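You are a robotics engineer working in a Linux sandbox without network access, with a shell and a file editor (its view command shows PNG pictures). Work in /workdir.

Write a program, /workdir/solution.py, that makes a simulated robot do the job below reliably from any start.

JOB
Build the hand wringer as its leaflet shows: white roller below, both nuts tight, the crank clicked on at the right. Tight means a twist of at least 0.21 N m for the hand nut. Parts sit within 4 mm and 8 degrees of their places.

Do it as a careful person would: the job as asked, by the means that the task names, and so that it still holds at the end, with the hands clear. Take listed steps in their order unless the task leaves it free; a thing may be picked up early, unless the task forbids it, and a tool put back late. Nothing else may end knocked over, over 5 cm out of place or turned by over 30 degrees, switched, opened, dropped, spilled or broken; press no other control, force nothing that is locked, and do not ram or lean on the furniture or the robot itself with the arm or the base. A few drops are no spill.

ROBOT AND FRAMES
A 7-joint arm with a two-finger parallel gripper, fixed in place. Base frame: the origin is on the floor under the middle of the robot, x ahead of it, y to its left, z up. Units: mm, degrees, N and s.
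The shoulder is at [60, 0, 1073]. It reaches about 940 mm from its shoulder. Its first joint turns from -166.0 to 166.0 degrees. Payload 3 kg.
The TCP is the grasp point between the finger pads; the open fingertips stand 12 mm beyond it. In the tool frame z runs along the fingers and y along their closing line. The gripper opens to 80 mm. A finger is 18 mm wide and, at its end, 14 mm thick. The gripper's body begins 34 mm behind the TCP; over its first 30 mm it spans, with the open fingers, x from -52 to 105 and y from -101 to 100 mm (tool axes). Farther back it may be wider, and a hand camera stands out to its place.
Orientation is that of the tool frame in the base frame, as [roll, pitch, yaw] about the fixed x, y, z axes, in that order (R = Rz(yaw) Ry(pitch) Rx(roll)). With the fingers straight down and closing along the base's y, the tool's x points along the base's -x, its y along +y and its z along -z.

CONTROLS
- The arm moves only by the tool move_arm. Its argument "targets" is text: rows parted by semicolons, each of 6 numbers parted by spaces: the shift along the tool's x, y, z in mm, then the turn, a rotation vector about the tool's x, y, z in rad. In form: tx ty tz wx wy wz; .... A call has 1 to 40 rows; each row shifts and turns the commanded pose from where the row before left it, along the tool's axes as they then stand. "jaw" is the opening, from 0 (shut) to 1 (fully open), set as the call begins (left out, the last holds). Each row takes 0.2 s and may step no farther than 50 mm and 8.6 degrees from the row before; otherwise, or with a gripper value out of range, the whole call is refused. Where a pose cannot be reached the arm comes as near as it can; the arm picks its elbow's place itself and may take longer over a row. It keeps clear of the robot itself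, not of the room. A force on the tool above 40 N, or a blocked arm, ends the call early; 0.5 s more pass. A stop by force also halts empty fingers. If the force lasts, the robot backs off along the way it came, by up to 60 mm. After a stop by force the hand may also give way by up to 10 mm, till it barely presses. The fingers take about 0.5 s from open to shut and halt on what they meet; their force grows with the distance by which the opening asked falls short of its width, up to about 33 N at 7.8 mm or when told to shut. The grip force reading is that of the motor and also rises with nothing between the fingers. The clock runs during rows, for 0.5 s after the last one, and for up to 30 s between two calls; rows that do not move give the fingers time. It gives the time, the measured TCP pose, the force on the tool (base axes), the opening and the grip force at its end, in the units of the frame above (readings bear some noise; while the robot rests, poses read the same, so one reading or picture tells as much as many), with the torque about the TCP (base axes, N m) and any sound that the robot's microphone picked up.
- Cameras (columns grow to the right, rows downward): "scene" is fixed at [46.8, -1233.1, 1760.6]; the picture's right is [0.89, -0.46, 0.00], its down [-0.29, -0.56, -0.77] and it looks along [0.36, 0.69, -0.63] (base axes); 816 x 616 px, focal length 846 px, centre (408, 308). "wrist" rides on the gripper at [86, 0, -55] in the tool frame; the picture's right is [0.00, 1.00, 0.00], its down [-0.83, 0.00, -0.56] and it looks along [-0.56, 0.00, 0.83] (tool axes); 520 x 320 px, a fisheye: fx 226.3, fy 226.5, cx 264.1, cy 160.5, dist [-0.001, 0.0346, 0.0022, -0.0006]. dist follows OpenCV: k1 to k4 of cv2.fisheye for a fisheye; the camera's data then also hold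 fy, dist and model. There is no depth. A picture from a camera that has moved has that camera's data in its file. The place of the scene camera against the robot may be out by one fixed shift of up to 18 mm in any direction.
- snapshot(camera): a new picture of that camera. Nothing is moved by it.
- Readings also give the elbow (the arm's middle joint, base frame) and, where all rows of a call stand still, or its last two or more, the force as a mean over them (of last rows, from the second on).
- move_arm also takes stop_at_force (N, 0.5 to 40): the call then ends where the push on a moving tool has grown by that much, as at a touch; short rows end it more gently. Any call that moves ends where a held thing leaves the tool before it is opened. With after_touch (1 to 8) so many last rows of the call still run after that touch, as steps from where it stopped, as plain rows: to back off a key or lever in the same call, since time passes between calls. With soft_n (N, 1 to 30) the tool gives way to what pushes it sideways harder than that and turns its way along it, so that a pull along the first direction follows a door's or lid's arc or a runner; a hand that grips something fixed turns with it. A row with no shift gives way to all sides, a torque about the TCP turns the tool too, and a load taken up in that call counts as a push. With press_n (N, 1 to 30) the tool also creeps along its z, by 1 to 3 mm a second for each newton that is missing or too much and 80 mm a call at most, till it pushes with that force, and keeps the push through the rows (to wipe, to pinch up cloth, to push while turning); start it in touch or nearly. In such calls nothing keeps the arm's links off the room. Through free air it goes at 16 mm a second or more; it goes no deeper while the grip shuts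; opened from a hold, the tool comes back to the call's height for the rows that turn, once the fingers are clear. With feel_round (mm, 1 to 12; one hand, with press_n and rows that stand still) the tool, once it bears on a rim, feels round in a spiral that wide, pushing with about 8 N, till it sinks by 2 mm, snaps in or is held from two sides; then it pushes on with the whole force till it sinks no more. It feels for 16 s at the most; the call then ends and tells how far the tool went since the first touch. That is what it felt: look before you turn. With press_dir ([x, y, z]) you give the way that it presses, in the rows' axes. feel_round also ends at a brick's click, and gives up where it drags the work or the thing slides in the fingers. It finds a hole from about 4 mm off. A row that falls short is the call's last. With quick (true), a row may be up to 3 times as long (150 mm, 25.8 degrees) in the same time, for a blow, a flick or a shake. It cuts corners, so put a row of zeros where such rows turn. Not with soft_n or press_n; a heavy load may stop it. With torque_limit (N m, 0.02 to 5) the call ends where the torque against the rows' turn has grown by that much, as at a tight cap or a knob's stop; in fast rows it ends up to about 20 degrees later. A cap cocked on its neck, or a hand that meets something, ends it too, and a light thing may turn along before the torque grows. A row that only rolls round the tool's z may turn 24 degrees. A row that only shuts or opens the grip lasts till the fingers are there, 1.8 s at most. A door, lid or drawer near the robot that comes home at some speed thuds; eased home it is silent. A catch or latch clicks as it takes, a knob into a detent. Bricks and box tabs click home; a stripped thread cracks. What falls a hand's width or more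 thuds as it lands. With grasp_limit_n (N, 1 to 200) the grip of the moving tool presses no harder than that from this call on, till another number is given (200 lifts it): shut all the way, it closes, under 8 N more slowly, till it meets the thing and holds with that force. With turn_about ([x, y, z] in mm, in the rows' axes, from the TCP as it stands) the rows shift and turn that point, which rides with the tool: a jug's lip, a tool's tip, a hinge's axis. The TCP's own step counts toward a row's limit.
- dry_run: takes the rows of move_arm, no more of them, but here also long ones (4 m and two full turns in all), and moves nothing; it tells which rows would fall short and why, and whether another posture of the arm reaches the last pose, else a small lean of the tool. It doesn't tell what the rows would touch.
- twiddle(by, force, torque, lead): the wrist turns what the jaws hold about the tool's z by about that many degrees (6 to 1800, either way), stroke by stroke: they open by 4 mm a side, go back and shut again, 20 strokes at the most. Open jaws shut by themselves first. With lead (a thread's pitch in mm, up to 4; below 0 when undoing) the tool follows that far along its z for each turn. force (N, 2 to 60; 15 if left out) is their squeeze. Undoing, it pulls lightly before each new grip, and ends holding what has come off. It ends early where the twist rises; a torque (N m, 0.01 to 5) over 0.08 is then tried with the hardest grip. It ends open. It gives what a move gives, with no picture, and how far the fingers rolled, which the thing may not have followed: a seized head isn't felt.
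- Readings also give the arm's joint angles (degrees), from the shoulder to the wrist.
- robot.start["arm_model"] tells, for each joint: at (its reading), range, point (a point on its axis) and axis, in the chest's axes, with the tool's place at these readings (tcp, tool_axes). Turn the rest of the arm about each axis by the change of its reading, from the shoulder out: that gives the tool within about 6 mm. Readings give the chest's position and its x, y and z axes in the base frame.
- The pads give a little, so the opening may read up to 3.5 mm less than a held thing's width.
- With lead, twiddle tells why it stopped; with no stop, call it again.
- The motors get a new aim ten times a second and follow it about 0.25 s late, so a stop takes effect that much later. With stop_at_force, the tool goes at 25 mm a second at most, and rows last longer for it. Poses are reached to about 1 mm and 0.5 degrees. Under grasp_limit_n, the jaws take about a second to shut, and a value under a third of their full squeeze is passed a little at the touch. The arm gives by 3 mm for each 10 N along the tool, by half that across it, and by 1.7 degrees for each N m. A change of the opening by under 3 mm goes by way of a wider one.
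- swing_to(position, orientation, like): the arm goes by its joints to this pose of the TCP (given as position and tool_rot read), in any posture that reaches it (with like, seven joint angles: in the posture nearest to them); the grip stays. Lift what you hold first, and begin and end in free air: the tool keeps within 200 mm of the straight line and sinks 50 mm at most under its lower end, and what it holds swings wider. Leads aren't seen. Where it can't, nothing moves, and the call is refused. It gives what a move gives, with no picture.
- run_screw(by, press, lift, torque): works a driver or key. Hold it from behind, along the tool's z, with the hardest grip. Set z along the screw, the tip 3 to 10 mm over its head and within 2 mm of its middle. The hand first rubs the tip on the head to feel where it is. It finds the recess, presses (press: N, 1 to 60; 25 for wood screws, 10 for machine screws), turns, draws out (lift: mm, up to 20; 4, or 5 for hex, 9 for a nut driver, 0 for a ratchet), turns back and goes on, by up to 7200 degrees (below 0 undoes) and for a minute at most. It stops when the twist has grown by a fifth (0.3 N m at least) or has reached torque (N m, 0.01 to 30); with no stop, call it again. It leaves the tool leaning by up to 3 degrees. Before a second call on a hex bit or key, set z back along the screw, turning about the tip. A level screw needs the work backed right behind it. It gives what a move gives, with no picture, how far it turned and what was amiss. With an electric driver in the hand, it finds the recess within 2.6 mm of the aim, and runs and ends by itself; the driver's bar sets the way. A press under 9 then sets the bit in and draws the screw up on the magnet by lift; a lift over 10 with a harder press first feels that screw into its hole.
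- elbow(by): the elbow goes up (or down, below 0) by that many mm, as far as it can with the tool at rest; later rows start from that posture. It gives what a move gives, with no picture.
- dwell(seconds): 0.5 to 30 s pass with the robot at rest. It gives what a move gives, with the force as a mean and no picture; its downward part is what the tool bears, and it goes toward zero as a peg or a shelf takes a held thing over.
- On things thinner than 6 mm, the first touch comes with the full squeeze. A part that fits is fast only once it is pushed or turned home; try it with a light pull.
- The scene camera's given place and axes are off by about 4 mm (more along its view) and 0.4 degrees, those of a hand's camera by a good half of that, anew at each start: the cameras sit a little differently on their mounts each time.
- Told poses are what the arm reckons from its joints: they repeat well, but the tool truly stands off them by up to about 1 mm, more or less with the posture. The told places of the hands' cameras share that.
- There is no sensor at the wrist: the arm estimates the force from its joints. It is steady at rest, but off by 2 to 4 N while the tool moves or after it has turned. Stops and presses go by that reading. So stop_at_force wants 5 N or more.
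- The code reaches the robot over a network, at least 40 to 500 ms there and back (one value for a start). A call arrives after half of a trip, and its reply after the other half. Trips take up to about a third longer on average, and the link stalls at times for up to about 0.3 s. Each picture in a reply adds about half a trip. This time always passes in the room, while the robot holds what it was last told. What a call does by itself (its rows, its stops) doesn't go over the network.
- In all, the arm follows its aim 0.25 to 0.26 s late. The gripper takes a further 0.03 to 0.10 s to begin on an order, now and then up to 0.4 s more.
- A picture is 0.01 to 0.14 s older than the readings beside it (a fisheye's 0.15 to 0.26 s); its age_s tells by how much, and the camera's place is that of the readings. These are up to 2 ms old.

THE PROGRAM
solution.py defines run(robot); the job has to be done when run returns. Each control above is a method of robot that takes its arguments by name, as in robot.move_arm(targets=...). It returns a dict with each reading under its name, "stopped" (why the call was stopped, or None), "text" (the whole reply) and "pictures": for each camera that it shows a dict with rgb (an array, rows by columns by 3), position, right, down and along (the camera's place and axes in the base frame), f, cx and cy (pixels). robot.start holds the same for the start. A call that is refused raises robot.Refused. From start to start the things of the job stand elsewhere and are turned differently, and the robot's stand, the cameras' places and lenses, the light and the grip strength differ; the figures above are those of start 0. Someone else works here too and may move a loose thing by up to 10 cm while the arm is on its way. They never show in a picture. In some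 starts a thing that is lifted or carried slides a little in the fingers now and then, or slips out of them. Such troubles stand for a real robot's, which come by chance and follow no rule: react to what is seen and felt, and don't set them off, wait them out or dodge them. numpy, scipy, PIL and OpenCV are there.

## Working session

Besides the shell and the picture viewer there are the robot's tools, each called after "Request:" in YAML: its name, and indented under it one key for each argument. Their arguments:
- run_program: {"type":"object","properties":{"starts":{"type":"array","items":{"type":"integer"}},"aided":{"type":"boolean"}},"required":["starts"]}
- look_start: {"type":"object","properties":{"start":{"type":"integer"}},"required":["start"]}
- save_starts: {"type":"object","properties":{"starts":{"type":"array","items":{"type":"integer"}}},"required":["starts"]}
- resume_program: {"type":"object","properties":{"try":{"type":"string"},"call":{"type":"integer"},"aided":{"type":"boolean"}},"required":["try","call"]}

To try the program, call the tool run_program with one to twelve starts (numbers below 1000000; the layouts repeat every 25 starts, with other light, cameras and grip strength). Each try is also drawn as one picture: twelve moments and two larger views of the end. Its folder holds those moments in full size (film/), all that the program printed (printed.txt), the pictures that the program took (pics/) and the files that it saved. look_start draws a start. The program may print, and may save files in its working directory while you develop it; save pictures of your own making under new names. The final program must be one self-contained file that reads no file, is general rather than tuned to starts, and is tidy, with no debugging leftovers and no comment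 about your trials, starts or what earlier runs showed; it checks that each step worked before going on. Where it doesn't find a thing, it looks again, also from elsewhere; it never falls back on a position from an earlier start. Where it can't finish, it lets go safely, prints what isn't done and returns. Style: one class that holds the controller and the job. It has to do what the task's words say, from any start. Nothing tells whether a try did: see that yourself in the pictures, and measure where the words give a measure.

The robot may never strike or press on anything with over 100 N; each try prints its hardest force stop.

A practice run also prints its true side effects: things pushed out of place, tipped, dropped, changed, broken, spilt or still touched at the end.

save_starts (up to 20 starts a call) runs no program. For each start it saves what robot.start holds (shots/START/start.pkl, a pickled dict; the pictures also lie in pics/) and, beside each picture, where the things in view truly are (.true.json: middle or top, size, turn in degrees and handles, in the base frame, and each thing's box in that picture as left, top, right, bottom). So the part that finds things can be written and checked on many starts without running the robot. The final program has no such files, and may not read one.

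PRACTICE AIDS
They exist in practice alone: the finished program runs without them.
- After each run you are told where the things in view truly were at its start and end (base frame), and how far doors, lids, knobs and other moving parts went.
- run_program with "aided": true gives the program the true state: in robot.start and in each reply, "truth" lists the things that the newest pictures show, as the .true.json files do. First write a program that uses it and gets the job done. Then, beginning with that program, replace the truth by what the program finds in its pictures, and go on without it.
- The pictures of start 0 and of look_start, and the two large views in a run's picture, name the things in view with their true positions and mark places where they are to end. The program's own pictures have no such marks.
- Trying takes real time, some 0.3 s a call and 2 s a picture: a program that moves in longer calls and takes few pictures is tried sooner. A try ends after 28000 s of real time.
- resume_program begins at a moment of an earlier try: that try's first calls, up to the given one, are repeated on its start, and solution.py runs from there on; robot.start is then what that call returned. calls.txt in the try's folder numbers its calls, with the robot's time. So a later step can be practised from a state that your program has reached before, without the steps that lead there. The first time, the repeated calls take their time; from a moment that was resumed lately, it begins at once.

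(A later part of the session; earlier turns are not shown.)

```bash
cd /workdir && cat src/b_parts.py src/d_vision.py
```

```text
from c_arm import *  # BUILD


# ---------------------------------------------------------------- the kit
# The frame's axes: x to the right along the rollers, y away from the robot, z up from the board.

POST_X, STUD_Y, POST_TOP, STUD_TOP, SILL, DECK = 125.0, 20.5, 158.0, 187.0, 44.0, 12.0
BLOCK_HIGH, AXLE_HIGH, PAD_THICK, BEAM_THICK, NUT_HIGH, BOARD_THICK = 40.5, 33.5, 12.0, 14.0, 17.0, 12.0
SHAFT_END, THREAD, TIGHT = 168.0, 1.25, 0.21
SIDES = (-1, 1)
BOARD_AT = shift(0, -85)

# Ranges of brightness, tint and blueness (logarithms, measured against the wood of the board).
RED = (-9, 9), (0.45, 9), (-9, 9)
GREEN = (-9, 9), (-9, -0.3), (-9, 0.3)
BLUE = (-9, 9), (-0.4, -0.05), (0.48, 9)
BLACK = (-9, -0.6), (-0.09, 0.09), (0.08, 0.45)
WHITE = (-0.3, 9), (-0.055, 0.05), (0.13, 0.36)
STEEL = (-9, 9), (-0.055, 0.05), (0.13, 0.36)
CREAM = (-9, 9), (-0.13, -0.02), (-0.2, 0.19)
WOOD = (-9, 9), (-0.025, 0.2), (-0.4, 0.08)

UPRIGHT, OVER, TOPPLING = np.eye(4), turn(EX, 180), turn(EX, 60)
HALF_TURNS = [UPRIGHT, turn(EZ, 180)]
ALL_TURNS = [turn(EZ, a) for a in range(0, 360, 15)]


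def grips(at, closing, width, cost=0.0, fitting=0, pitches=range(-180, 180, 10)):
    """Tool poses round one closing line. Up to the pitch `fitting` they serve to build the part in."""
    down = -EZ if abs(closing[2]) < 0.9 else EX
    return [Record(tool=pose(at) @ turn(closing, pitch) @ aimed(down, np.cross(side * closing, down)), width=width,
                   cost=cost, fitting=bool(fitting) and abs(pitch) <= fitting) for pitch in pitches for side in SIDES]


def edge_grips(y, thick):
    """Grips on a flat, long part that stands on its edge."""
    return [Record(tool=aimed(-s * EY, g * EX, (x, s * y, thick / 2)) @ turn(EY, pitch), width=thick,
                   cost=40 + abs(x), fitting=False)
            for x, s, g, pitch in itertools.product(range(-60, 61, 20), SIDES, SIDES, range(-40, 41, 20))]


def kind(name, colour, pieces, crates, bores=(), alike=HALF_TURNS, rests=(UPRIGHT,), holds=(), spot=None, painted=None):
    """A sort of part. alike: turns that leave it the same; rests: ways to lie; spot: the middle of its colour;
    painted: which points bear that colour."""
    size = np.ptp(np.concatenate([piece.corners for piece in pieces]), axis=0)
    spacing = np.clip(size.max() / 60, 1.0, 3.0)
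    body = solid(pieces, bores, spacing)
    low = body.corners.min(0)
    cloud = low + size * np.random.default_rng(0).random((4000, 3))
    cloud = cloud[painted(*cloud.T)] if painted else cloud
    palm = moved(np.array([grip.tool for grip in holds]).reshape(-1, 4, 4), hand_crates(80)[8:])
    holds = [grip for grip, room in zip(holds, separation(palm, np.array(crates))) if room > 2]
    return Record(name=name, colour=colour, body=body, sketch=solid(pieces, bores, 3.5 * spacing), size=size,
                  middle=low + size / 2, spot=low + size / 2 if spot is None else np.array(spot, float),
                  core=cloud[inside(body, cloud)][:60], crates=np.array(crates), alike=alike, rests=rests, grips=holds,
                  long=size[0] > 150, rolls=name.endswith("roller"))


def frame_kind():
    pieces, crates = [box(-145, 145, -65, 65, 0, DECK)], [crate(-145, 145, -65, 65, 0, DECK)]
    post = np.array([(13, DECK), (28, DECK), (28, POST_TOP), (15, POST_TOP), (13, POST_TOP - 5)])
    gusset = np.array([(28, DECK), (59, DECK), (28, 56)])
    for s in SIDES:
        x = sorted((s * (POST_X - 8), s * (POST_X + 8)))
        pieces += [box(*x, -13, 13, DECK, SILL), rod(4, POST_TOP, STUD_TOP - 1.5, (s * POST_X, s * STUD_Y), sides=12)]
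        crates += [crate(*x, -28, 28, DECK, SILL), crate(s * 121, s * 129, s * 16.5, s * 24.5, POST_TOP, STUD_TOP)]
        for g in SIDES:
            pieces += [prism((outline * (g, 1))[::g], *x, axis=0) for outline in (post, gusset)]
            crates += [crate(*x, g * y0, g * y1, DECK, top)
                       for y0, y1, top in ((13, 28, POST_TOP), (28, 43, 56), (43, 59, 35))]
    return kind("frame", GREEN, pieces, crates)


def block_kind():
    pieces = [box(-8.6, 8.6, -12.5, 12.5, 0, 28.5)]
    for s in SIDES:
        pieces += [box(s * 8.6, s * 12.5, -18, 18, 0, 28.5), box(-8.6, 8.6, s * 5.6, s * 12.5, 28.5, BLOCK_HIGH)]
        pieces += [box(s * 8.6, s * 12.5, g * 5.6, g * 18, 28.5, BLOCK_HIGH) for g in SIDES]
    holds = grips((0, 0, 28), EX, 25, fitting=30) + grips((0, 0, 16), EX, 25, 10) + grips((0, 0, 20), EZ, 40.5, 30)
    holds += [grip for s in SIDES for grip in grips((s * 9, 0, 28), EY, 36, 10)]
    return kind("bearing block", CREAM, pieces, [crate(-12.5, 12.5, -18, 18, 0, BLOCK_HIGH)], holds=holds,
                rests=(UPRIGHT, turn(EY, 90), turn(EX, 90), OVER))


def pad_kind():
    pieces = [box(-8.6, 8.6, -12.5, 12.5, 0, PAD_THICK), rod(4, PAD_THICK, 25.5, sides=12)]
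    pieces += [box(s * 8.6, s * 12.5, -18, 18, 0, PAD_THICK) for s in SIDES]
    holds = grips((0, 0, 12), EX, 25, fitting=30)
    holds += [grip for at in ((0, 0, 0), (0, 9, 8), (0, -9, 8)) for grip in grips(at, EX, 25, 10)]
    holds += [grip for s in SIDES for z in (4, 11) for grip in grips((s * 11, 0, z), EY, 36, 10)]
    holds += [grip for T in ALL_TURNS[:12] for grip in grips((0, 0, 27), T[:3, 0], 8, 25, pitches=range(-30, 31, 10))]
    return kind("pressure pad", BLACK, pieces, [crate(-12.5, 12.5, -18, 18, 0, PAD_THICK), crate(-4, 4, -4, 4, 12, 26)],
                rests=(UPRIGHT, turn(EY, 90), turn(EX, 90), turn(EY, 122), turn(EX, 136)), holds=holds, spot=(0, 0, 8))


def buffer_kind():
    flipped = [T @ shift(z=20) @ OVER for T in ALL_TURNS]
    holds = [grip for T in ALL_TURNS[:12] for z, cost in ((17, 0), (3, 0), (10, 5))
             for grip in grips((0, 0, z), T[:3, 0], 22, cost, fitting=180)]
    holds += grips((0, 0, 10), EZ, 20, 20)
    return kind("buffer", RED, [rod(11, 0, 20)], round_crates(11, 0, 20), [rod(4.6, 0, 20, sides=12)],
                ALL_TURNS + flipped, (UPRIGHT, turn(EY, 90)), holds)


def nut_kind():
    sixths = ALL_TURNS[::4]
    holds = [grip for T in ALL_TURNS[:12] for z in (14, 8) for grip in grips((0, 0, z), T[:3, 1], 32, fitting=z > 10)]
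    return kind("hand nut", BLACK, [rod(16.7, 5, NUT_HIGH, sides=6), rod(9, 0, 5, sides=12)],
                round_crates(14.5, 0, NUT_HIGH), [rod(4.2, 0, NUT_HIGH, sides=12), rod(6.5, 16.9, NUT_HIGH, sides=16)],
                sixths, (UPRIGHT, turn(EX, 90), OVER), holds, painted=lambda x, y, z: np.hypot(x, y) > 10)


def crank_kind():
    pieces = [barrel([(11, 0), (11, 18.3), (9.3, 20)], sides=24), box(0, 64, -6.9, 6.9, 0.01, 7),
              barrel([(6.8, 6.5), (8, 15), (9.4, 38), (7.7, 57), (6.7, 58)], (56, 0))]
    crates = round_crates(11, 0, 18) + [crate(0, 64, -7, 7, 0, 7), crate(47, 65, -9, 9, 7, 58)]
    holds = grips((0, 0, 13), EY, 22, fitting=60)
    holds += [grip for a in (-20, 20) for grip in grips((0, 0, 15), turn(EZ, a)[:3, 1], 22, 10, 60, (-50, -40))]
    for grip in holds:
        grip.cost += 40 * (grip.tool[0, 0] < 0)
    holds += [grip for T in ALL_TURNS[:12:2] for grip in grips((56, 0, 34), T[:3, 0], 18, 25, pitches=range(-180, 180, 15))]
    return kind("crank", GREEN, pieces, crates, alike=[UPRIGHT], spot=(8, 0, 9), painted=lambda x, y, z: x < 45,
                rests=(UPRIGHT, *(turn(EY, 3.5) @ turn(EX, s * 86) for s in SIDES)), holds=holds)


def pan_kind():
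    pieces = [box(-99.7, 99.7, -27.6, 27.6, 0, 2)]
    for s in SIDES:
        pieces += [box(-99.7, 99.7, s * 25.6, s * 27.6, 2, 18.8), box(s * 97, s * 99.7, -25.6, 25.6, 2, 18.8)]
    holds = [grip for x in (-92, *range(-80, 81, 20), 92)
             for grip in grips((x, 0, 17), EY, 56, abs(x), fitting=30 * (abs(x) < 50))]
    return kind("drain pan", STEEL, pieces, [crate(-100, 100, -28, 28, 0, 20)], rests=(UPRIGHT, TOPPLING),
                holds=holds + edge_grips(27.6, 18.8))


def beam_kind():
    holds = [grip for x in range(-60, 61, 20) for grip in grips((x, 0, 12), EY, 58, abs(x), fitting=30 * (abs(x) < 30))]
    return kind("top beam", WOOD, [box(-145, 145, -29, 29, 0, BEAM_THICK)], [crate(-145, 145, -29, 29, 0, BEAM_THICK)],
                [rod(5, 0, BEAM_THICK, (s * POST_X, s * STUD_Y), sides=16) for s in SIDES],
                rests=(UPRIGHT, TOPPLING), holds=holds + edge_grips(22, BEAM_THICK))


def roller_kind(name, colour, end):
    pieces = [rod(radius, low, high, axis=0, sides=sides) for radius, low, high, sides in (
        (20, -105, 105, 36), (9, -111.5, -105, 16), (9, 105, 111.5, 16), (5, -142, -111.5, 16), (5, 111.5, end, 16))]
    crates = moved(turn(EY, 90), round_crates(20, -105, 105) + [crate(-5, 5, -5, 5, -142, end)])
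    holds = [grip for x in (0, -20, 20) for grip in grips((x + (end - 142) / 4, 0, 2), EY, 40, abs(x), fitting=30)]
    return kind(name, colour, pieces, crates, alike=HALF_TURNS if end == 142 else [UPRIGHT], holds=holds, spot=(0, 0, 0))


FRAME, PAN, BLOCK, PAD, BUFFER = frame_kind(), pan_kind(), block_kind(), pad_kind(), buffer_kind()
BEAM, NUT, CRANK = beam_kind(), nut_kind(), crank_kind()
WHITE_ROLLER, BLUE_ROLLER = roller_kind("white roller", WHITE, SHAFT_END), roller_kind("blue roller", BLUE, 142)
KINDS = (BLUE_ROLLER, WHITE_ROLLER, PAN, BUFFER, CRANK, BLOCK, PAD, NUT, BEAM)


def step(name, sort, seat, entry, slack=1.0):
    """A part's seat in the frame's axes. It meets the work `entry` above its seat (along the seat's z) and may be
    let go up to `slack` above it."""
    return Record(name=name, kind=sort, seat=seat, entry=entry, slack=slack)


def pair(name, sort, level, top, slack=1.0, aside=0.0):
    return [step(f"{side} {name}", sort, shift(s * POST_X, s * aside, level), top - level, slack)
            for s, side in zip(SIDES, ("left", "right"))]


UPPER, PADS = SILL + BLOCK_HIGH, SILL + 2 * BLOCK_HIGH
LEAFLET = [
    step("drain pan", PAN, shift(z=DECK), 7),
    *pair("lower block", BLOCK, SILL, POST_TOP, 134 - SILL),
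    step("white roller", WHITE_ROLLER, shift(z=SILL + AXLE_HIGH), 17),
    *pair("upper block", BLOCK, UPPER, POST_TOP, 134 - UPPER),
    step("blue roller", BLUE_ROLLER, shift(z=UPPER + AXLE_HIGH), 17),
    *pair("pressure pad", PAD, PADS, POST_TOP, 21),
    *pair("buffer", BUFFER, PADS + PAD_THICK, POST_TOP, 5),
    step("top beam", BEAM, shift(z=POST_TOP), STUD_TOP - POST_TOP),
    *pair("hand nut", NUT, POST_TOP + BEAM_THICK, STUD_TOP, 8, STUD_Y),
    step("crank", CRANK, shift(SHAFT_END - 14, 0, SILL + AXLE_HIGH) @ turn(EY, 90), 14)]

CARD = kind("leaflet", STEEL, [box(-210, 210, 0, 0.5, 0, 297)], [crate(-213, 213, -3, 130, -8, 300)])
BEHIND = moved(shift(0, 100, -BOARD_THICK) @ turn(EX, -26), [crate(-300, 320, 0, 150, 0, 300)])[0]
BOARD = kind("board", WOOD, [box(-440, 440, -165, 165, -BOARD_THICK, 0)], [
    crate(-1500, 1500, -210, 700, -100, -BOARD_THICK), crate(-440, 440, -165, 165, -BOARD_THICK, 0),
    *(crate(x - 7, x + 7, y - 12, y + 12, 0, 23) for x in (-POST_X, POST_X) for y in (-45, -120))])
from b_parts import *  # BUILD


# ---------------------------------------------------------------- pictures

def camera_pose(picture):
    return rigid(pose(picture["position"], np.column_stack([picture[k] for k in ("right", "down", "along")])))


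def hand_screen(width):
    """What the hand hides from its own camera."""
    half = width / 2
    finger = np.array([(half + 2, -7), (half + 5, -36), (half + 30, -36), (half + 30, -25), (half + 19, -7)])
    return hull([box(-23, 23, -107, 107, -60, -31.5)]
                + [box(-10.5, 10.5, s * (half - 0.7), s * (half + 17), -8, 13.5) for s in SIDES]
                + [prism((finger * (s, 1))[::s], -13, 13, axis=0) for s in SIDES])


def grain(image, faint):
    """The direction of the edges as cosine and sine of the double angle, fading for faint edges."""
    du, dv = (cv2.Sobel(image, -1, *order) / 8 for order in ((1, 0), (0, 1)))
    uu, uv, vv = (du * du).sum(2), (du * dv).sum(2), (dv * dv).sum(2)
    return np.dstack([uu - vv, 2 * uv]) / (uu + vv + faint ** 2)[..., None]


def make_view(picture, eye, tool=None, width=80.0):
    """A picture made ready for use: linear light, colour tones and edges."""
    rgb = picture["rgb"].astype(np.float32)
    smooth = cv2.GaussianBlur(rgb, (0, 0), 0.8)
    red, green, blue = np.log(smooth + 8).transpose(2, 0, 1)
    return Record(eye=eye, tool=tool, width=width, focal=np.array([picture["f"], picture.get("fy", picture["f"])]),
                  rgb=picture["rgb"],  # DEV
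                  centre=np.array([picture["cx"], picture["cy"]]) - 0.5, size=np.array(rgb.shape[1::-1]),
                  fisheye=picture["dist"] if picture.get("model") == "fisheye" else None,
                  screens=[] if tool is None else [(hand_screen(width), tool)],
                  light=cv2.GaussianBlur((rgb / 255) ** 2.2, (0, 0), 0.6),
                  tones=np.dstack([green, red - green + 0.6 * (blue - green), blue - green]),
                  wood=np.array([np.median(green), 0.0, -0.25]), masks={}, grain=grain(np.log(smooth + 25), 0.04),
                  coarse_grain=grain(cv2.GaussianBlur(np.log(smooth + 25), (0, 0), 1.5), 0.025))


def project(view, points):
    q = (points - view.eye[:3, 3]) @ view.eye[:3, :3]
    if view.fisheye is None:
        return view.centre + view.focal * q[..., :2] / np.maximum(q[..., 2:], 1)
    r = np.hypot(q[..., 0], q[..., 1]) + 1e-9
    t = np.arctan2(r, q[..., 2])
    return view.centre + view.focal * q[..., :2] * (t * np.polyval([*view.fisheye[::-1], 1], t * t) / r)[..., None]


def sample(image, pixels, how=cv2.INTER_LINEAR):
    pixels = np.asarray(pixels, np.float32)
    values = cv2.remap(image, pixels.reshape(-1, pixels.shape[-2], 2), None, how)
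    return values.reshape(pixels.shape[:-1] + image.shape[2:])


def in_sight(view, points, screens=()):
    """Which points are in the picture and hidden neither by the hand nor by the screens (solid, pose)."""
    pixels = project(view, points)
    seen = ((pixels > 3) & (pixels < view.size - 4)).all(1)
    if view.fisheye is not None:
        seen &= np.linalg.norm(pixels - view.centre, axis=1) < view.size[0] / 2 - 8
    for body, T in (*view.screens, *screens):
        back = inv(T)
        eye, local = apply(back, view.eye[:3, 3]), apply(back, points[seen])
        seen[seen] = ~blocked(body, eye, local, 1 - 1.5 / np.linalg.norm(local - eye, axis=1))
    return seen


def balance(view, board):
    """Takes the wood of the board as the measure of the picture's colours."""
    points = apply(board, np.mgrid[-430:431:10, -155:156:10, 0:1].reshape(3, -1).T)
    points = points[in_sight(view, points)]
    if len(points) > 30:
        tones = sample(view.tones, project(view, points))
        tones = tones[np.abs(tones[:, 1] - view.wood[1]) < 0.15]
        if len(tones) > 20:
            view.wood = np.median(tones[tones[:, 2] < np.percentile(tones[:, 2], 25) + 0.12], axis=0)
            view.masks.clear()
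    return view


def coloured(view, colour):
    """How well each pixel has the colour, from 0 to 1."""
    if colour not in view.masks:
        low, high = (np.transpose(colour) + view.wood).astype(np.float32)
        within = np.minimum(view.tones - low, high - view.tones) / np.float32([0.3, 0.03, 0.06])
        view.masks[colour] = np.clip(within + 0.5, 0, 1).prod(2)
    return view.masks[colour]


# ---------------------------------------------------------------- fitting a model's edges

def outline(body, T, view, screens=()):
    """The model's visible edge points: their places, pixels, normals in the picture, and which are on a contour."""
    eye = apply(inv(T), view.eye[:3, 3])
    toward = eye - body.points
    front1, front2 = (toward * body.n1).sum(1) > 0, (toward * body.n2).sum(1) > 0
    i = np.flatnonzero(np.where(body.smooth, front1 != front2, front1 | front2))
    i = i[~blocked(body, eye, body.points[i], 1 - 0.5 / np.linalg.norm(toward[i], axis=1))]
    i = i[in_sight(view, apply(T, body.points[i]), screens)]
    points = apply(T, body.points[i])
    pixels = project(view, points)
    along = project(view, points + 0.1 * body.tangents[i] @ T[:3, :3].T) - pixels
    return Record(points=points, pixels=pixels, normals=unit(along[:, ::-1] * (1, -1)),
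                  lengths=10 * np.linalg.norm(along, axis=1) * body.lengths[i],
                  contour=(front1 != front2)[i] | body.rim[i])


def slopes(view, points):
    """Pixels per mm along each axis: points x 3 x 2."""
    return (project(view, points[:, None] + 0.1 * np.eye(3)) - project(view, points)[:, None]) * 10


def edge_offsets(body, T, view, reach, screens=()):
    """Looks for the picture's edge within reach pixels of each edge point.
    Rows: the point, the offset's gradient, the offset and its weight."""
    line = outline(body, T, view, screens)
    if len(line.points) < 3:
        return np.zeros((0, 8))
    steps = np.arange(-reach - 1, reach + 1.01, 0.5)
    across = line.pixels[:, None] + steps[:, None] * line.normals[:, None]
    aside = (line.normals[:, ::-1] * (1, -1))[:, None]
    profile = np.maximum(sum(sample(view.light, across + k * aside, cv2.INTER_CUBIC) for k in (-1, 0, 1)) / 3, 0)
    rise, contrast = (np.linalg.norm(p[:, 2:] - p[:, :-2], axis=2) for p in (profile, 255 * profile ** (1 / 2.2)))
    before, here, after, steps = rise[:, :-2], rise[:, 1:-1], rise[:, 2:], steps[2:-2]
    contrast = contrast[:, 1:-1] * ((here >= before) & (here > after))
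    best = np.arange(len(here)), (contrast / (contrast + 25) * np.exp(-0.5 * (steps / (0.7 * reach)) ** 2)).argmax(1)
    offsets = (steps + np.clip(0.25 * (before - after) / np.minimum(before - 2 * here + after, -1e-6), -1, 1))[best]
    weights = contrast[best] ** 2 / (contrast[best] ** 2 + 8 ** 2) * np.minimum(line.lengths, 3) / 2
    return np.c_[line.points, (slopes(view, line.points) * line.normals[:, None]).sum(2), offsets, weights]


def levers(rows, about):
    """How the offsets change with a shift and a turn of the points, in the axes of a pose."""
    gradient = rows[:, 3:6]
    return np.c_[gradient @ about[:3, :3], np.cross(rows[:, :3] - about[:3, 3], gradient) @ about[:3, :3]]


def robust_step(J, rows, reach, spread, sofar):
    """Least squares that lets stray edges go. spread is how far each unknown may be from where it began."""
    step, offsets = np.zeros(len(spread)), rows[:, 6]
    for width in (0.6, 0.6, 0.4, 0.25, 0.25, 0.25):
        weights = 0.3 * rows[:, 7] / (1 + ((offsets - J @ step) / (width * reach)) ** 2) ** 2
        step = np.linalg.solve((J.T * weights) @ J + np.diag(spread ** -2), J.T @ (weights * offsets) - sofar / spread ** 2)
    return step


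def fit(body, T, views, spread, reaches=(4, 3, 2, 1.5), screens=(), about=None):
    """Moves a model onto the edges in the views. spread: mm and degrees, in the axes of the pose `about`."""
    about = pose(apply(T, body.corners.mean(0))) if about is None else about
    spread, moves = np.r_[spread[:3], np.radians(spread[3:])], np.zeros(6)
    within = inv(about) @ T
    for reach in reaches:
        pivot = about @ twist(moves)
        rows = np.concatenate([edge_offsets(body, pivot @ within, view, reach, screens) for view in views])
        moves += robust_step(levers(rows, pose(pivot[:3, 3], about[:3, :3])), rows, reach, spread, moves)
    return rigid(about @ twist(moves) @ within)


def calibrate(frame, mount, views):
    """Fits the frame and the camera's place on the hand together, with the finger pads as known marks.
    Gives how well they fit, and the two poses."""
    spread, moves = np.array([20, 20, 20, 0.002, 0.002, 0.2, 2, 2, 3, 0.005, 0.005, 0.005]), np.zeros(12)
    half = views[0].width / 2
    pads = solid([box(-8.7, 8.7, s * (half + 1), s * (half + 9.5), -5, 9.55) for s in SIDES], spacing=1.0)
    for reach in (12, 10, 8, 6, 4, 3, 2, 1.5):
        all_rows, J = [], []
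        for view in views:
            view.eye = view.tool @ mount @ twist(moves[6:])
            rows = edge_offsets(FRAME.body, frame @ twist(moves[:6]), view, reach)
            marks = edge_offsets(pads, view.tool, Record(**{**vars(view), "screens": []}), reach)
            x, y, z = apply(inv(view.tool), marks[:, :3]).T
            marks = marks[(np.abs(y) > half + 2) & ((x < 8.6) | (z > -4.9)) & (reach < 5)]
            marks[:, 7] *= 2 / len(views)
            all_rows += [rows, marks]
            J += [np.c_[levers(rows, frame), -levers(rows, view.eye)], np.c_[0 * marks[:, :6], -levers(marks, view.eye)]]
        moves += robust_step(np.concatenate(J), np.concatenate(all_rows), reach, spread, moves)
    frame = frame @ twist(moves[:6])
    return sharpness(FRAME, frame, views), frame, mount @ twist(moves[6:])


def likeness(sort, T, views, shifts=np.zeros((1, 3)), screens=(), rough=False):
    """How well the views show such a part at the pose (about 0 to 1), for each of several small shifts of it."""
    total, count = np.zeros(len(shifts)), 30.0
    for view in views:
        line = outline(sort.sketch if rough else sort.body, T, view, screens)
        core = apply(T, sort.core[:20] if rough else sort.core)
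        core = core[in_sight(view, core, screens)]
        if len(line.points) < 6 or len(core) < 3:
            continue
        shifted = lambda points: project(view, points) + np.tensordot(shifts, slopes(view, points), (1, 1))
        u, v = line.normals.T
        close = np.linalg.norm(view.eye[:3, 3] - core[0]) < 0.9 * view.focal[0]
        edges = sample(view.coarse_grain if rough and close else view.grain, shifted(line.points))
        agree = (edges * np.c_[u * u - v * v, 2 * u * v]).sum(2)
        weights = line.lengths * np.where(line.contour, 1.0, 0.4)
        colour = sample(coloured(view, sort.colour), shifted(core)).mean(1)
        total += (np.maximum(agree, 0) ** (2 if rough else 3) @ weights) * np.minimum(0.3 + colour, 1)
        count += weights.sum()
    return total / count


def sharpness(sort, T, views, screens=()):
    """The share of the model's edges that the views show within a pixel of their place."""
    rows = np.concatenate([edge_offsets(sort.body, T, view, 2, screens) for view in views])
    return rows[:, 7] @ np.exp(-0.5 * (rows[:, 6] / 0.7) ** 2) / (rows[:, 7].sum() + 10)
```

```bash
cd /workdir && cat src/f_find.py src/e_motion.py
```

```text
    def screens(self, near, without=None):
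        """The solids that may hide something at this point."""
        things = [(FRAME.body, self.frame)] + [
            (part.kind.body, part.pose) for part in self.parts(without)
            if np.linalg.norm(part.pose[:2, 3] - near[:2]) < 70 + part.kind.size[0] / 2]
        return things + ([(self.held.kind.body, self.tool @ self.held.in_hand)] if self.held else [])

    def find_workplace(self):
        """Finds the frame, first roughly, then by its edges, which also tells how the hand camera sits."""
        scene = self.robot.start["pictures"]["scene"]
        views = [make_view(scene, camera_pose(scene))]
        home, shoulder = self.tool, pose(self.arm.points[1])
        for sweep in (0, 40, -40, 80, -80, None):
            frame, match = find_frame(views[-1:])
            if match > 0.55:
                self.place_frame(shift(z=30) @ frame)
                views.append(self.look_at(self.frame[:3, 3], 430, heading(self.frame[:3, 1]), lean=20))
                frame, match = find_frame(views[-1:])
                if match > 0.7:
                    break
            if sweep is None:
                raise Trouble("the frame is nowhere to be seen")
            target = shoulder @ turn(EZ, sweep - heading(home[:3, 3] - shoulder[:3, 3])) @ inv(shoulder) @ shift(z=100) @ home
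            self.swing(self.joints, postures(self.arm, target @ turn(EY, 30))[0][0])
            views.append(self.look())
        self.place_frame(frame)
        self.place_frame(fit(FRAME.body, self.frame, views[-1:], (10, 10, 10, 0.01, 0.01, 5), (8, 6, 4, 3, 2)))
        LOG("rough frame", frame, match, self.frame)  # DEV
        ahead, views = heading(self.frame[:3, 1]), views[-1:]
        for s, side, lean in ((-1, 75, 0), (-1, -75, 0), (1, -75, 24), (1, 75, 0)):
            views.append(self.look_at(apply(self.frame, (s * POST_X, 0, 150)), 175, ahead + side, lean=lean))
        readings = [calibrate(rough, self.told_mount, views) for rough in (self.frame, find_frame(views)[0])]
        LOG("calibrations", np.array([reading[0] for reading in readings]))  # DEV
        match, frame, self.mount = max(readings, key=lambda reading: reading[0])
        if match < 0.62:
            raise Trouble("the frame does not look as it should")
        self.place_frame(frame)
        for view in views:
            view.eye = view.tool @ self.mount
        self.wood = balance(views[0], self.board).wood
        LOG("frame", self.frame, "mount", inv(self.told_mount) @ self.mount, sharpness(FRAME, self.frame, views), self.wood)  # DEV
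        self.card = find_card(self.frame, [balance(view, self.board) for view in views])
        LOG("card", None if self.card is None else inv(self.frame) @ self.card)  # DEV
        return views[0]

    def place_frame(self, frame):
        away = np.dot(frame[:3, 1], frame[:3, 3] - self.arm.points[1]) > 0
        self.frame = frame if away else frame @ turn(EZ, 180)
        self.board = self.frame @ BOARD_AT

    def missing(self, sort):
        known = self.parts() + ([self.held] if self.held else [])
        return sum(step.kind is sort for step in LEAFLET) - sum(part.kind is sort for part in known)

    def is_loose(self, part):
        return any(part is other for other in self.loose)

    def collect(self, sort, views, near=None):
        """Adds the parts of a sort that the views show and that are not known yet. Gives the doubtful places."""
        def free(point):
            taken = np.concatenate([moved(part.pose, part.kind.crates) for part in self.parts()] + [self.card_crates()])
            return separation(moved(pose(point), [[crate(-1, 1, -1, 1, -1, 1)]]), taken)[0] > 0

        found, wanted = [], self.missing(sort)
        for place, yaw in likely_places(sort, self.board, views, 6 if sort.long else 20, near) if wanted else ():
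            point = apply(self.board, np.r_[place, ground(place) + 8])
            if free(point):
                found.append(recognise(sort, self.board, views, place, yaw, self.screens(point)))
                if not sort.long and sum(part.score > 0.3 for part in found) > wanted:
                    break
        if wanted and sort.long and near and len(views) > 1:
            known = [(FRAME.body, self.frame), (BOARD.body, self.board), (CARD.body, self.card)][:2 + (self.card is not None)]
            known += [(part.kind.body, part.pose) for part in self.parts()]
            found.append(leaning(sort, views, near[0], known, self.screens(near[0])))
            found[-1].score *= 0.85
        LOG("collect", sort.name, wanted, np.array([part.score for part in found]))  # DEV
        for part in sorted(found, key=lambda part: -part.score):
            if self.missing(sort) and part.score > 0.2 and free(apply(part.pose, sort.spot)):
                doubts = sum(np.linalg.norm(point - part.pose[:3, 3]) < 15
                             for name, point in self.mirages if name == sort.name)
                if part.score > 0.2 + 0.04 * doubts:
                    self.loose.append(part)
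                    SEEN("found", part, best_views(views, part.pose[:3, 3], (), 2))  # DEV
        return [apply(part.pose, sort.spot) for part in found[:8] if part.score > 0.1 and free(apply(part.pose, sort.spot))]

    def survey(self, views=(), twist_by=0):
        """Looks the whole board over for the loose parts, and then closely at what may be a missing one."""
        views = list(views)
        for x, y, side in ((330, 5, 30), (400, -15, -40), (0, -85, 0), (-300, -95, 40), (-400, -35, -30), (-340, 115, 0)):
            facing = heading(self.board[:3, 1]) + side + twist_by
            views.append(self.look_at(apply(self.board, (x, y, 10)), 270, facing, lean=24))
        self.board = fit(BOARD.body, self.board, views, (2, 2, 0.01, 0.01, 0.01, 0.5))
        self.loose = []
        doubtful = [(sort, self.collect(sort, views)) for sort in KINDS]
        for sort, points in doubtful:
            for point in points[:self.missing(sort) + 1]:
                if self.missing(sort):
                    self.look_round(sort, point, 170)

    def refit(self, part, views):
        """A new reading of a lying part, starting from where it was."""
        spread = (4, 4, 2, 4, 4, 8) if part.tipped else (4, 4, 0.7, 0.3, 0.3, 8)
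        screens = self.screens(part.pose[:3, 3], part)
        T = fit(part.kind.body, part.pose, views, spread, (5, 3, 2, 1.5), screens)
        return Record(kind=part.kind, pose=T, tipped=part.tipped, score=rating(part.kind, T, views, screens))

    def read_anew(self, part, views):
        """Takes the better of two readings: the old pose refitted, or a fresh search of the place.
        Tells whether the last view bears it out."""
        on_board, screens = inv(self.board) @ part.pose, self.screens(part.pose[:3, 3], part)
        kept = by_its_ends(self.refit(part, views), views, screens)
        fresh = recognise(part.kind, self.board, views, apply(on_board, part.kind.spot)[:2],
                          heading(on_board[:3, 0]) if part.kind.long else None, screens)
        SEEN("kept", kept, views)  # DEV
        if fresh.score > 1.1 * kept.score:
            fresh.pose = min((fresh.pose @ same for same in part.kind.alike), key=lambda T: gap(T, part.pose)[1])
            SEEN("fresh", fresh, views)  # DEV
            kept = fresh
        vars(part).update(vars(kept))
        LOG("   last view", rating(part.kind, part.pose, views[-1:], screens), "truth off", OFF(part.kind, part.pose, self.frame))  # DEV
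        return part.score > 0.15 and rating(part.kind, part.pose, views[-1:], screens) > 0.12

    def review(self, view, point, but=None):
        """Checks the loose parts round a point against a new view, and looks for those that are no longer there."""
        for part in list(self.loose):
            core = apply(part.pose, part.kind.core)
            shown = in_sight(view, core, self.screens(part.pose[:3, 3], part)).mean()
            if part is but or np.linalg.norm(core - point, axis=1).min() > 120 or shown < (0.4 if part.kind.long else 0.8):
                continue
            now = self.refit(part, [view])
            if now.score < 0.14:
                SEEN("gone", now, [view])  # DEV
                self.forget(part)
                self.collect(part.kind, [view], (part.pose[:3, 3], 160))
                self.mirages.append((part.kind.name, part.pose[:3, 3]))
            elif gap(now.pose, part.pose)[0] > 4:
                SEEN("shifted", now, [view])  # DEV
                part.pose = now.pose

    def forget(self, part):
        self.loose = [other for other in self.loose if other is not part]
        self.hints[part.kind.name] = [(part.pose[:3, 3], 250)]

    def hint(self, sort, point, distance=250):
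        """Notes where to look first for a part of this sort."""
        self.hints.setdefault(sort.name, []).append((point, distance))

    def follow_hint(self, sort):
        while self.missing(sort) and self.hints.get(sort.name):
            point, distance = self.hints[sort.name].pop()
            for doubtful in self.look_round(sort, point, distance)[:2]:
                if self.missing(sort) and distance > 200:
                    self.look_round(sort, doubtful, 170)

    def look_round(self, sort, point, distance):
        """Looks for a part round a point, from a second side too if need be. Gives the doubtful places."""
        point, wanted = np.r_[point[:2], self.board[2, 3]], self.missing(sort)
        if self.width < 78:
            self.move(rest=1, opening=80)
        views = [self.look_at(point, distance + 50 * sort.long, lean=18)]
        if not sort.long:
            self.collect(sort, views, (point, 40))
        if self.missing(sort) < wanted:
            return []
        views.append(self.look_at(point, distance + 50 * sort.long, unlike=heading(-views[0].tool[:3, 0]), lean=12))
        return self.collect(sort, views, (point, distance))

    def lying(self, sort):
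        """The loose parts of a sort. If none is known, looks where one should be and then everywhere."""
        for other in KINDS:
            self.follow_hint(other)
        for twist_by in (-60, 60, None):
            parts = [part for part in self.loose if part.kind is sort]
            if parts:
                return parts
            if twist_by is None:
                raise Trouble(f"no {sort.name} is to be found")
            self.survey(twist_by=twist_by)
            self.hint(sort, apply(self.frame, twist_by * EX))
            self.follow_hint(sort)
from d_search import *  # BUILD


HOVER = 45.0


class Trouble(Exception):
    """A step did not go as planned."""


class Lost(Trouble):
    """The held part has fallen."""


class Upset(Trouble):
    """The frame may have been moved."""


class Barred(Trouble):
    """There is no clear way to a pose."""


class Wringer:
    """The controller and the job."""

    def __init__(self, robot):
        self.robot = robot
        self.arm = read_arm(robot.start)
        self.clicked = False
        self.note(robot.start)
        self.aim = self.tool
        self.told_mount = inv(self.tool) @ camera_pose(robot.start["pictures"]["wrist"])
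        self.mount = self.told_mount.copy()
        self.frame = self.board = self.card = self.wood = self.held = None
        self.loose, self.built, self.hints, self.mirages, self.failed_grips = [], {}, {}, [], []

    # ------------------------------------------------------------ moving

    def note(self, reply):
        self.reply = reply
        self.tool = pose(reply["position"], Rotation.from_euler("xyz", reply["tool_rot"], degrees=True).as_matrix())
        self.joints, self.force = np.array(reply["joint angles"]), np.array(reply["contact_force"])
        self.width = reply["width"]
        for sound in re.findall("snap|click|pop", str(reply.get("heard"))):
            self.clicked = sound != "pop"
        return reply["stopped"]

    def move(self, *targets, speed=150.0, rest=0, opening=None, **options):
        """Straight lines through the poses, then rows of rest. Gives the reason for a stop, if any."""
        rows, here = [], self.aim
        for target in targets:
            distance, degrees = gap(here, target)
            count = int(max(distance / (0.2 * speed), degrees / 7.5)) + 1
            path = [between(here, target, k / count) for k in range(count + 1)]
            rows += [untwist(inv(a) @ b) for a, b in zip(path, path[1:])]
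            here = target
        rows += [np.zeros(6)] * rest
        if opening is not None:
            options["jaw"] = float(np.clip(opening / 80, 0, 1))
        for first in range(0, len(rows), 40):
            text = "; ".join(" ".join(f"{value:.5f}" for value in row) for row in rows[first:first + 40])
            if self.note(self.robot.move_arm(targets=text, **options)):
                break
        self.settle(here)
        return self.reply["stopped"]

    def settle(self, aim):
        """Keeps track of the commanded pose, and notices when the held part is gone."""
        distance, degrees = gap(aim, self.tool)
        self.aim = aim if distance < 1.3 and degrees < 0.7 and not self.reply["stopped"] else self.tool
        if self.held and self.width < self.held.width - 5:
            held, self.held = self.held, None
            self.hint(held.kind, apply(self.tool @ held.in_hand, held.kind.spot))
            raise Lost(f"the {held.kind.name} slipped out of the fingers")

    def in_tool(self, direction):
        return (direction @ self.tool[:3, :3]).round(3).tolist()

    def parts(self, without=None):
        return [part for part in self.loose + list(self.built.values()) if part is not without]

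    def card_crates(self):
        return moved(self.frame, [BEHIND]) if self.card is None else moved(self.card, CARD.crates)

    def obstacles(self, without=None, floor=True):
        column = moved(pose(self.arm.points[1]), [crate(-100, 100, -100, 100, -400, 100)])
        return np.concatenate([column, moved(self.board, BOARD.crates[0 if floor else 2:]), moved(self.frame, FRAME.crates),
                               self.card_crates()] + [moved(part.pose, part.kind.crates) for part in self.parts(without)])

    def clearance(self, tools, opening, load=None, without=None, joints=None, floor=True):
        """Room round the hand at each tool pose. load is what it holds, as crates in the tool frame."""
        own = hand_crates(opening) if load is None else np.concatenate([hand_crates(opening), load])
        movers = moved(np.reshape(tools, (-1, 4, 4)), own)
        if joints is not None:
            movers = np.concatenate([movers, forearm_crates(*forward(self.arm, joints)[1:])], 1)
        fixed = self.obstacles(without, floor)
        return np.concatenate([separation(movers[k:k + 100], fixed) for k in range(0, len(movers), 100)])

    def load(self):
        return moved(self.held.in_hand, self.held.kind.crates) if self.held else None

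    def way_out(self, tool, joints):
        """The nearest pose, straight up or straight back from this one, with room to swing; and its posture."""
        best = (-np.inf, tool, joints)
        for way in (EZ, -tool[:3, 2]):
            tools = np.array([pose(length * way) @ tool for length in range(0, 280, 10)])
            path, miss = solve(self.arm, tools, joints, 25)
            room = self.clearance(tools, self.width, self.load(), joints=path)
            room[(miss > 1) | (leeway(self.arm, path) < 1)] = -1
            k = np.argmax(np.minimum(room, 18))
            if k == 0 and room[0] >= 18:
                return tool, joints
            worth = min(room[1:k + 1].min(initial=room[k]), 4) + 0.1 * min(room[k], 18) - 0.01 * k
            if worth > best[0]:
                best = worth, tools[k], path[k]
        return best[1:]

    def bends(self, ends):
        """Postures between two others that take a load round the front of the frame rather than across the work."""
        start, stop = apply(inv(self.frame), forward(self.arm, ends)[0][:, :3, 3])
        if not any(min(start[0], stop[0]) + 50 < s * POST_X < max(start[0], stop[0]) - 50 for s in SIDES):
            return []
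        corners = np.array([(np.clip(x, -180, 180), -95, z) for x, _, z in (start, stop)])
        lengths = np.linalg.norm(np.diff([start, *corners, stop], axis=0), axis=1).cumsum()
        seeds = ends[0] + np.outer(lengths[:2] / lengths[1], ends[1] - ends[0])
        tools = forward(self.arm, seeds)[0]
        tools[:, :3, 3] = apply(self.frame, corners)
        joints, miss = solve(self.arm, tools, seeds, 25, spare=4)
        return joints[miss < 10]

    def route(self, goal):
        """Postures that lead from here to the goal posture, no higher than it takes to pass clear of everything."""
        ends = np.array([self.joints, goal])
        tools = forward(self.arm, ends)[0]
        best = None
        for height in self.board[2, 3] + np.array([-100, 90, 130, 180, 230, 270, 310, 350, 400]):
            raised = tools.copy()
            raised[:, 2, 3] = np.maximum(tools[:, 2, 3], height)
            middle = solve(self.arm, raised, ends, 25, spare=4)[0]
            low = tools[:, 2, 3] < height - 5
            stops = [ends[0], *middle[:1][low[:1]], *(self.bends(middle) if self.held else ()), *middle[1:][low[1:]], ends[1]]
            path = np.concatenate([np.linspace(a, b, int(np.abs((b - a) * [1, 1, 1, 1, .4, .4, .3]).max() / 1.5) + 3)
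                                   for a, b in zip(stops, stops[1:])])
            along = forward(self.arm, path)[0]
            room = self.clearance(along, self.width, self.load(), joints=path)
            away = np.linalg.norm(along[:, None, :3, 3] - tools[:, :3, 3], axis=2)
            spare = (room - np.minimum(25, (room[[0, -1]] - 3 + 0.06 * away).min(1))).min()
            if best is None or spare > best[0] + 0.5:
                best = spare, stops, room.min() - min(room[0], room[-1], 7)
            if spare >= 0:
                return stops
        if best[2] < -1:
            raise Barred("there is no clear way for the arm")
        return best[1]

    def travel(self, target, goal=None):
        """Goes to a pose: straight out of and into tight places, and by the joints through the free air between."""
        if goal is None:
            (goal,), (room,) = postures(self.arm, target)
            if room < 0:
                raise Trouble("a pose is out of reach")
        out = self.way_out(self.aim, self.joints)[0]
        if gap(out, self.aim)[0] > 1 and self.move(out, speed=120):
            raise Upset(f"the arm met something ({self.reply['stopped']})")
        gate, goal = self.way_out(target, goal)
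        stops = self.route(goal)
        legs = [np.linspace(a, b, int(np.abs((b - a) * [1, 1, 1, 1, 1, 1, .4]).max() / 50) + 1, endpoint=False)
                for a, b in zip(stops, stops[1:])]
        stops = [*np.concatenate(legs), goal]
        for start, stop in zip(stops, stops[1:]):
            self.swing(start, stop, gate if stop is goal else None)
        if gap(gate, target)[0] > 1 and self.move(target, speed=100):
            raise Upset(f"the arm met something ({self.reply['stopped']})")

    def swing(self, start, stop, target=None):
        """Goes evenly from one posture to another. Rows keep the hand on that way, as swing_to may take one of its own;
        it only serves to set the posture, and the exact target if there is one, right at the end."""
        tools = forward(self.arm, np.linspace(start, stop, 11))[0]
        count = int(10 * np.max([np.divide(gap(a, b), (45, 7)) for a, b in zip(tools, tools[1:])])) + 1
        shares = np.minimum(np.arange(0.5, count + 1) / count, 1)
        stopped = self.move(*forward(self.arm, start + np.outer(shares, stop - start))[0], speed=245)
        if re.search("force|block", str(stopped)):
            raise Upset(f"the arm met something ({stopped})")
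        if np.abs(self.joints - stop).max() > 8 or gap(self.tool, tools[-1])[0] > 5: LOG("   POSTURE from", start, "wanted", stop, "got", self.joints, *gap(self.tool, tools[-1]), stopped)  # DEV
        if target is None and not stopped and np.abs(self.joints - stop).max() < 10:
            return
        target = tools[-1] if target is None else target
        angles = Rotation.from_matrix(target[:3, :3]).as_euler("xyz", degrees=True)
        try:
            stopped = self.note(self.robot.swing_to(position=target[:3, 3].tolist(), orientation=angles.tolist(),
                                                    like=stop.tolist()))
            self.settle(target)
        except self.robot.Refused:
            stopped = self.move(target)
        if stopped or gap(self.tool, target)[0] > 12:
            raise Upset(f"the arm did not get there ({stopped})")

    # ------------------------------------------------------------ looking

    def look(self):
        """A picture of the hand camera, once the arm has come to rest."""
        time.sleep(0.35)
        picture = self.robot.snapshot(camera="wrist")["pictures"]["wrist"]
        self.tool = camera_pose(picture) @ inv(self.told_mount)
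        view = make_view(picture, self.tool @ self.mount, self.tool, self.width)
        view.index = KEEP(picture, view)  # DEV
        if self.wood is not None:
            view.wood[1:] = self.wood[1:]
            balance(view, self.board).wood[1:] = self.wood[1:]
        return view

    def look_at(self, point, distance, facing=None, unlike=None, lean=0.0):
        """Takes a picture of a point from that far. facing is the wanted heading of the view, unlike one to avoid;
        lean tips the camera toward looking straight down."""
        outward = unit((point - self.arm.points[1]) * [1, 1, 0])
        tools, cost = [], []
        choices = itertools.product(range(0, 360, 15), (0, -12, 12, 24, 36), {lean, lean / 2, 0.0}, (0, 50))
        for yaw, tilt, pitch, farther in choices:
            T = turn(np.cross(outward, EZ), tilt) @ turn(EZ, yaw) @ aimed(-EZ, -EX) @ turn(EY, pitch)
            tools.append(pose(point - apply(T @ self.mount, (distance + farther) * unit([0, -0.1, 1]))) @ T)
            off = lambda other: abs((yaw - other + 180) % 360 - 180)
            cost.append(abs(tilt) + abs(pitch - lean) + 2.5 * farther + (0 if facing is None else off(facing))
                        + (0 if unlike is None else 2 * max(0, 80 - off(unlike))))
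        tools, cost = np.array(tools), np.array(cost)
        for body, T in self.screens(point)[:-1 if self.held else None]:
            here = apply(inv(T), point)
            if not inside(body, here + 3 * np.r_[np.eye(3), -np.eye(3)]).any():
                cost += 150 * blocked(body, here, (inv(T) @ tools @ self.mount)[:, :3, 3], 1)
        joints, room = postures(self.arm, tools)
        good = np.flatnonzero(room > 4)
        if len(good):
            good = good[self.clearance(tools[good], self.width, self.load(), joints=joints[good]) > 18]
        cost += 0.08 * np.abs(joints - self.joints).max(1) + np.maximum(0, 20 - room) + (20 - joints[:, 5]).clip(0, 20)
        for best in good[cost[good].argsort()][:20:4]:
            with contextlib.suppress(Barred):
                self.travel(tools[best], joints[best])
                return self.look()
        if distance > 500:
            raise Trouble("a place cannot be looked at")
        return self.look_at(point, distance + 100, facing, unlike, lean)
```

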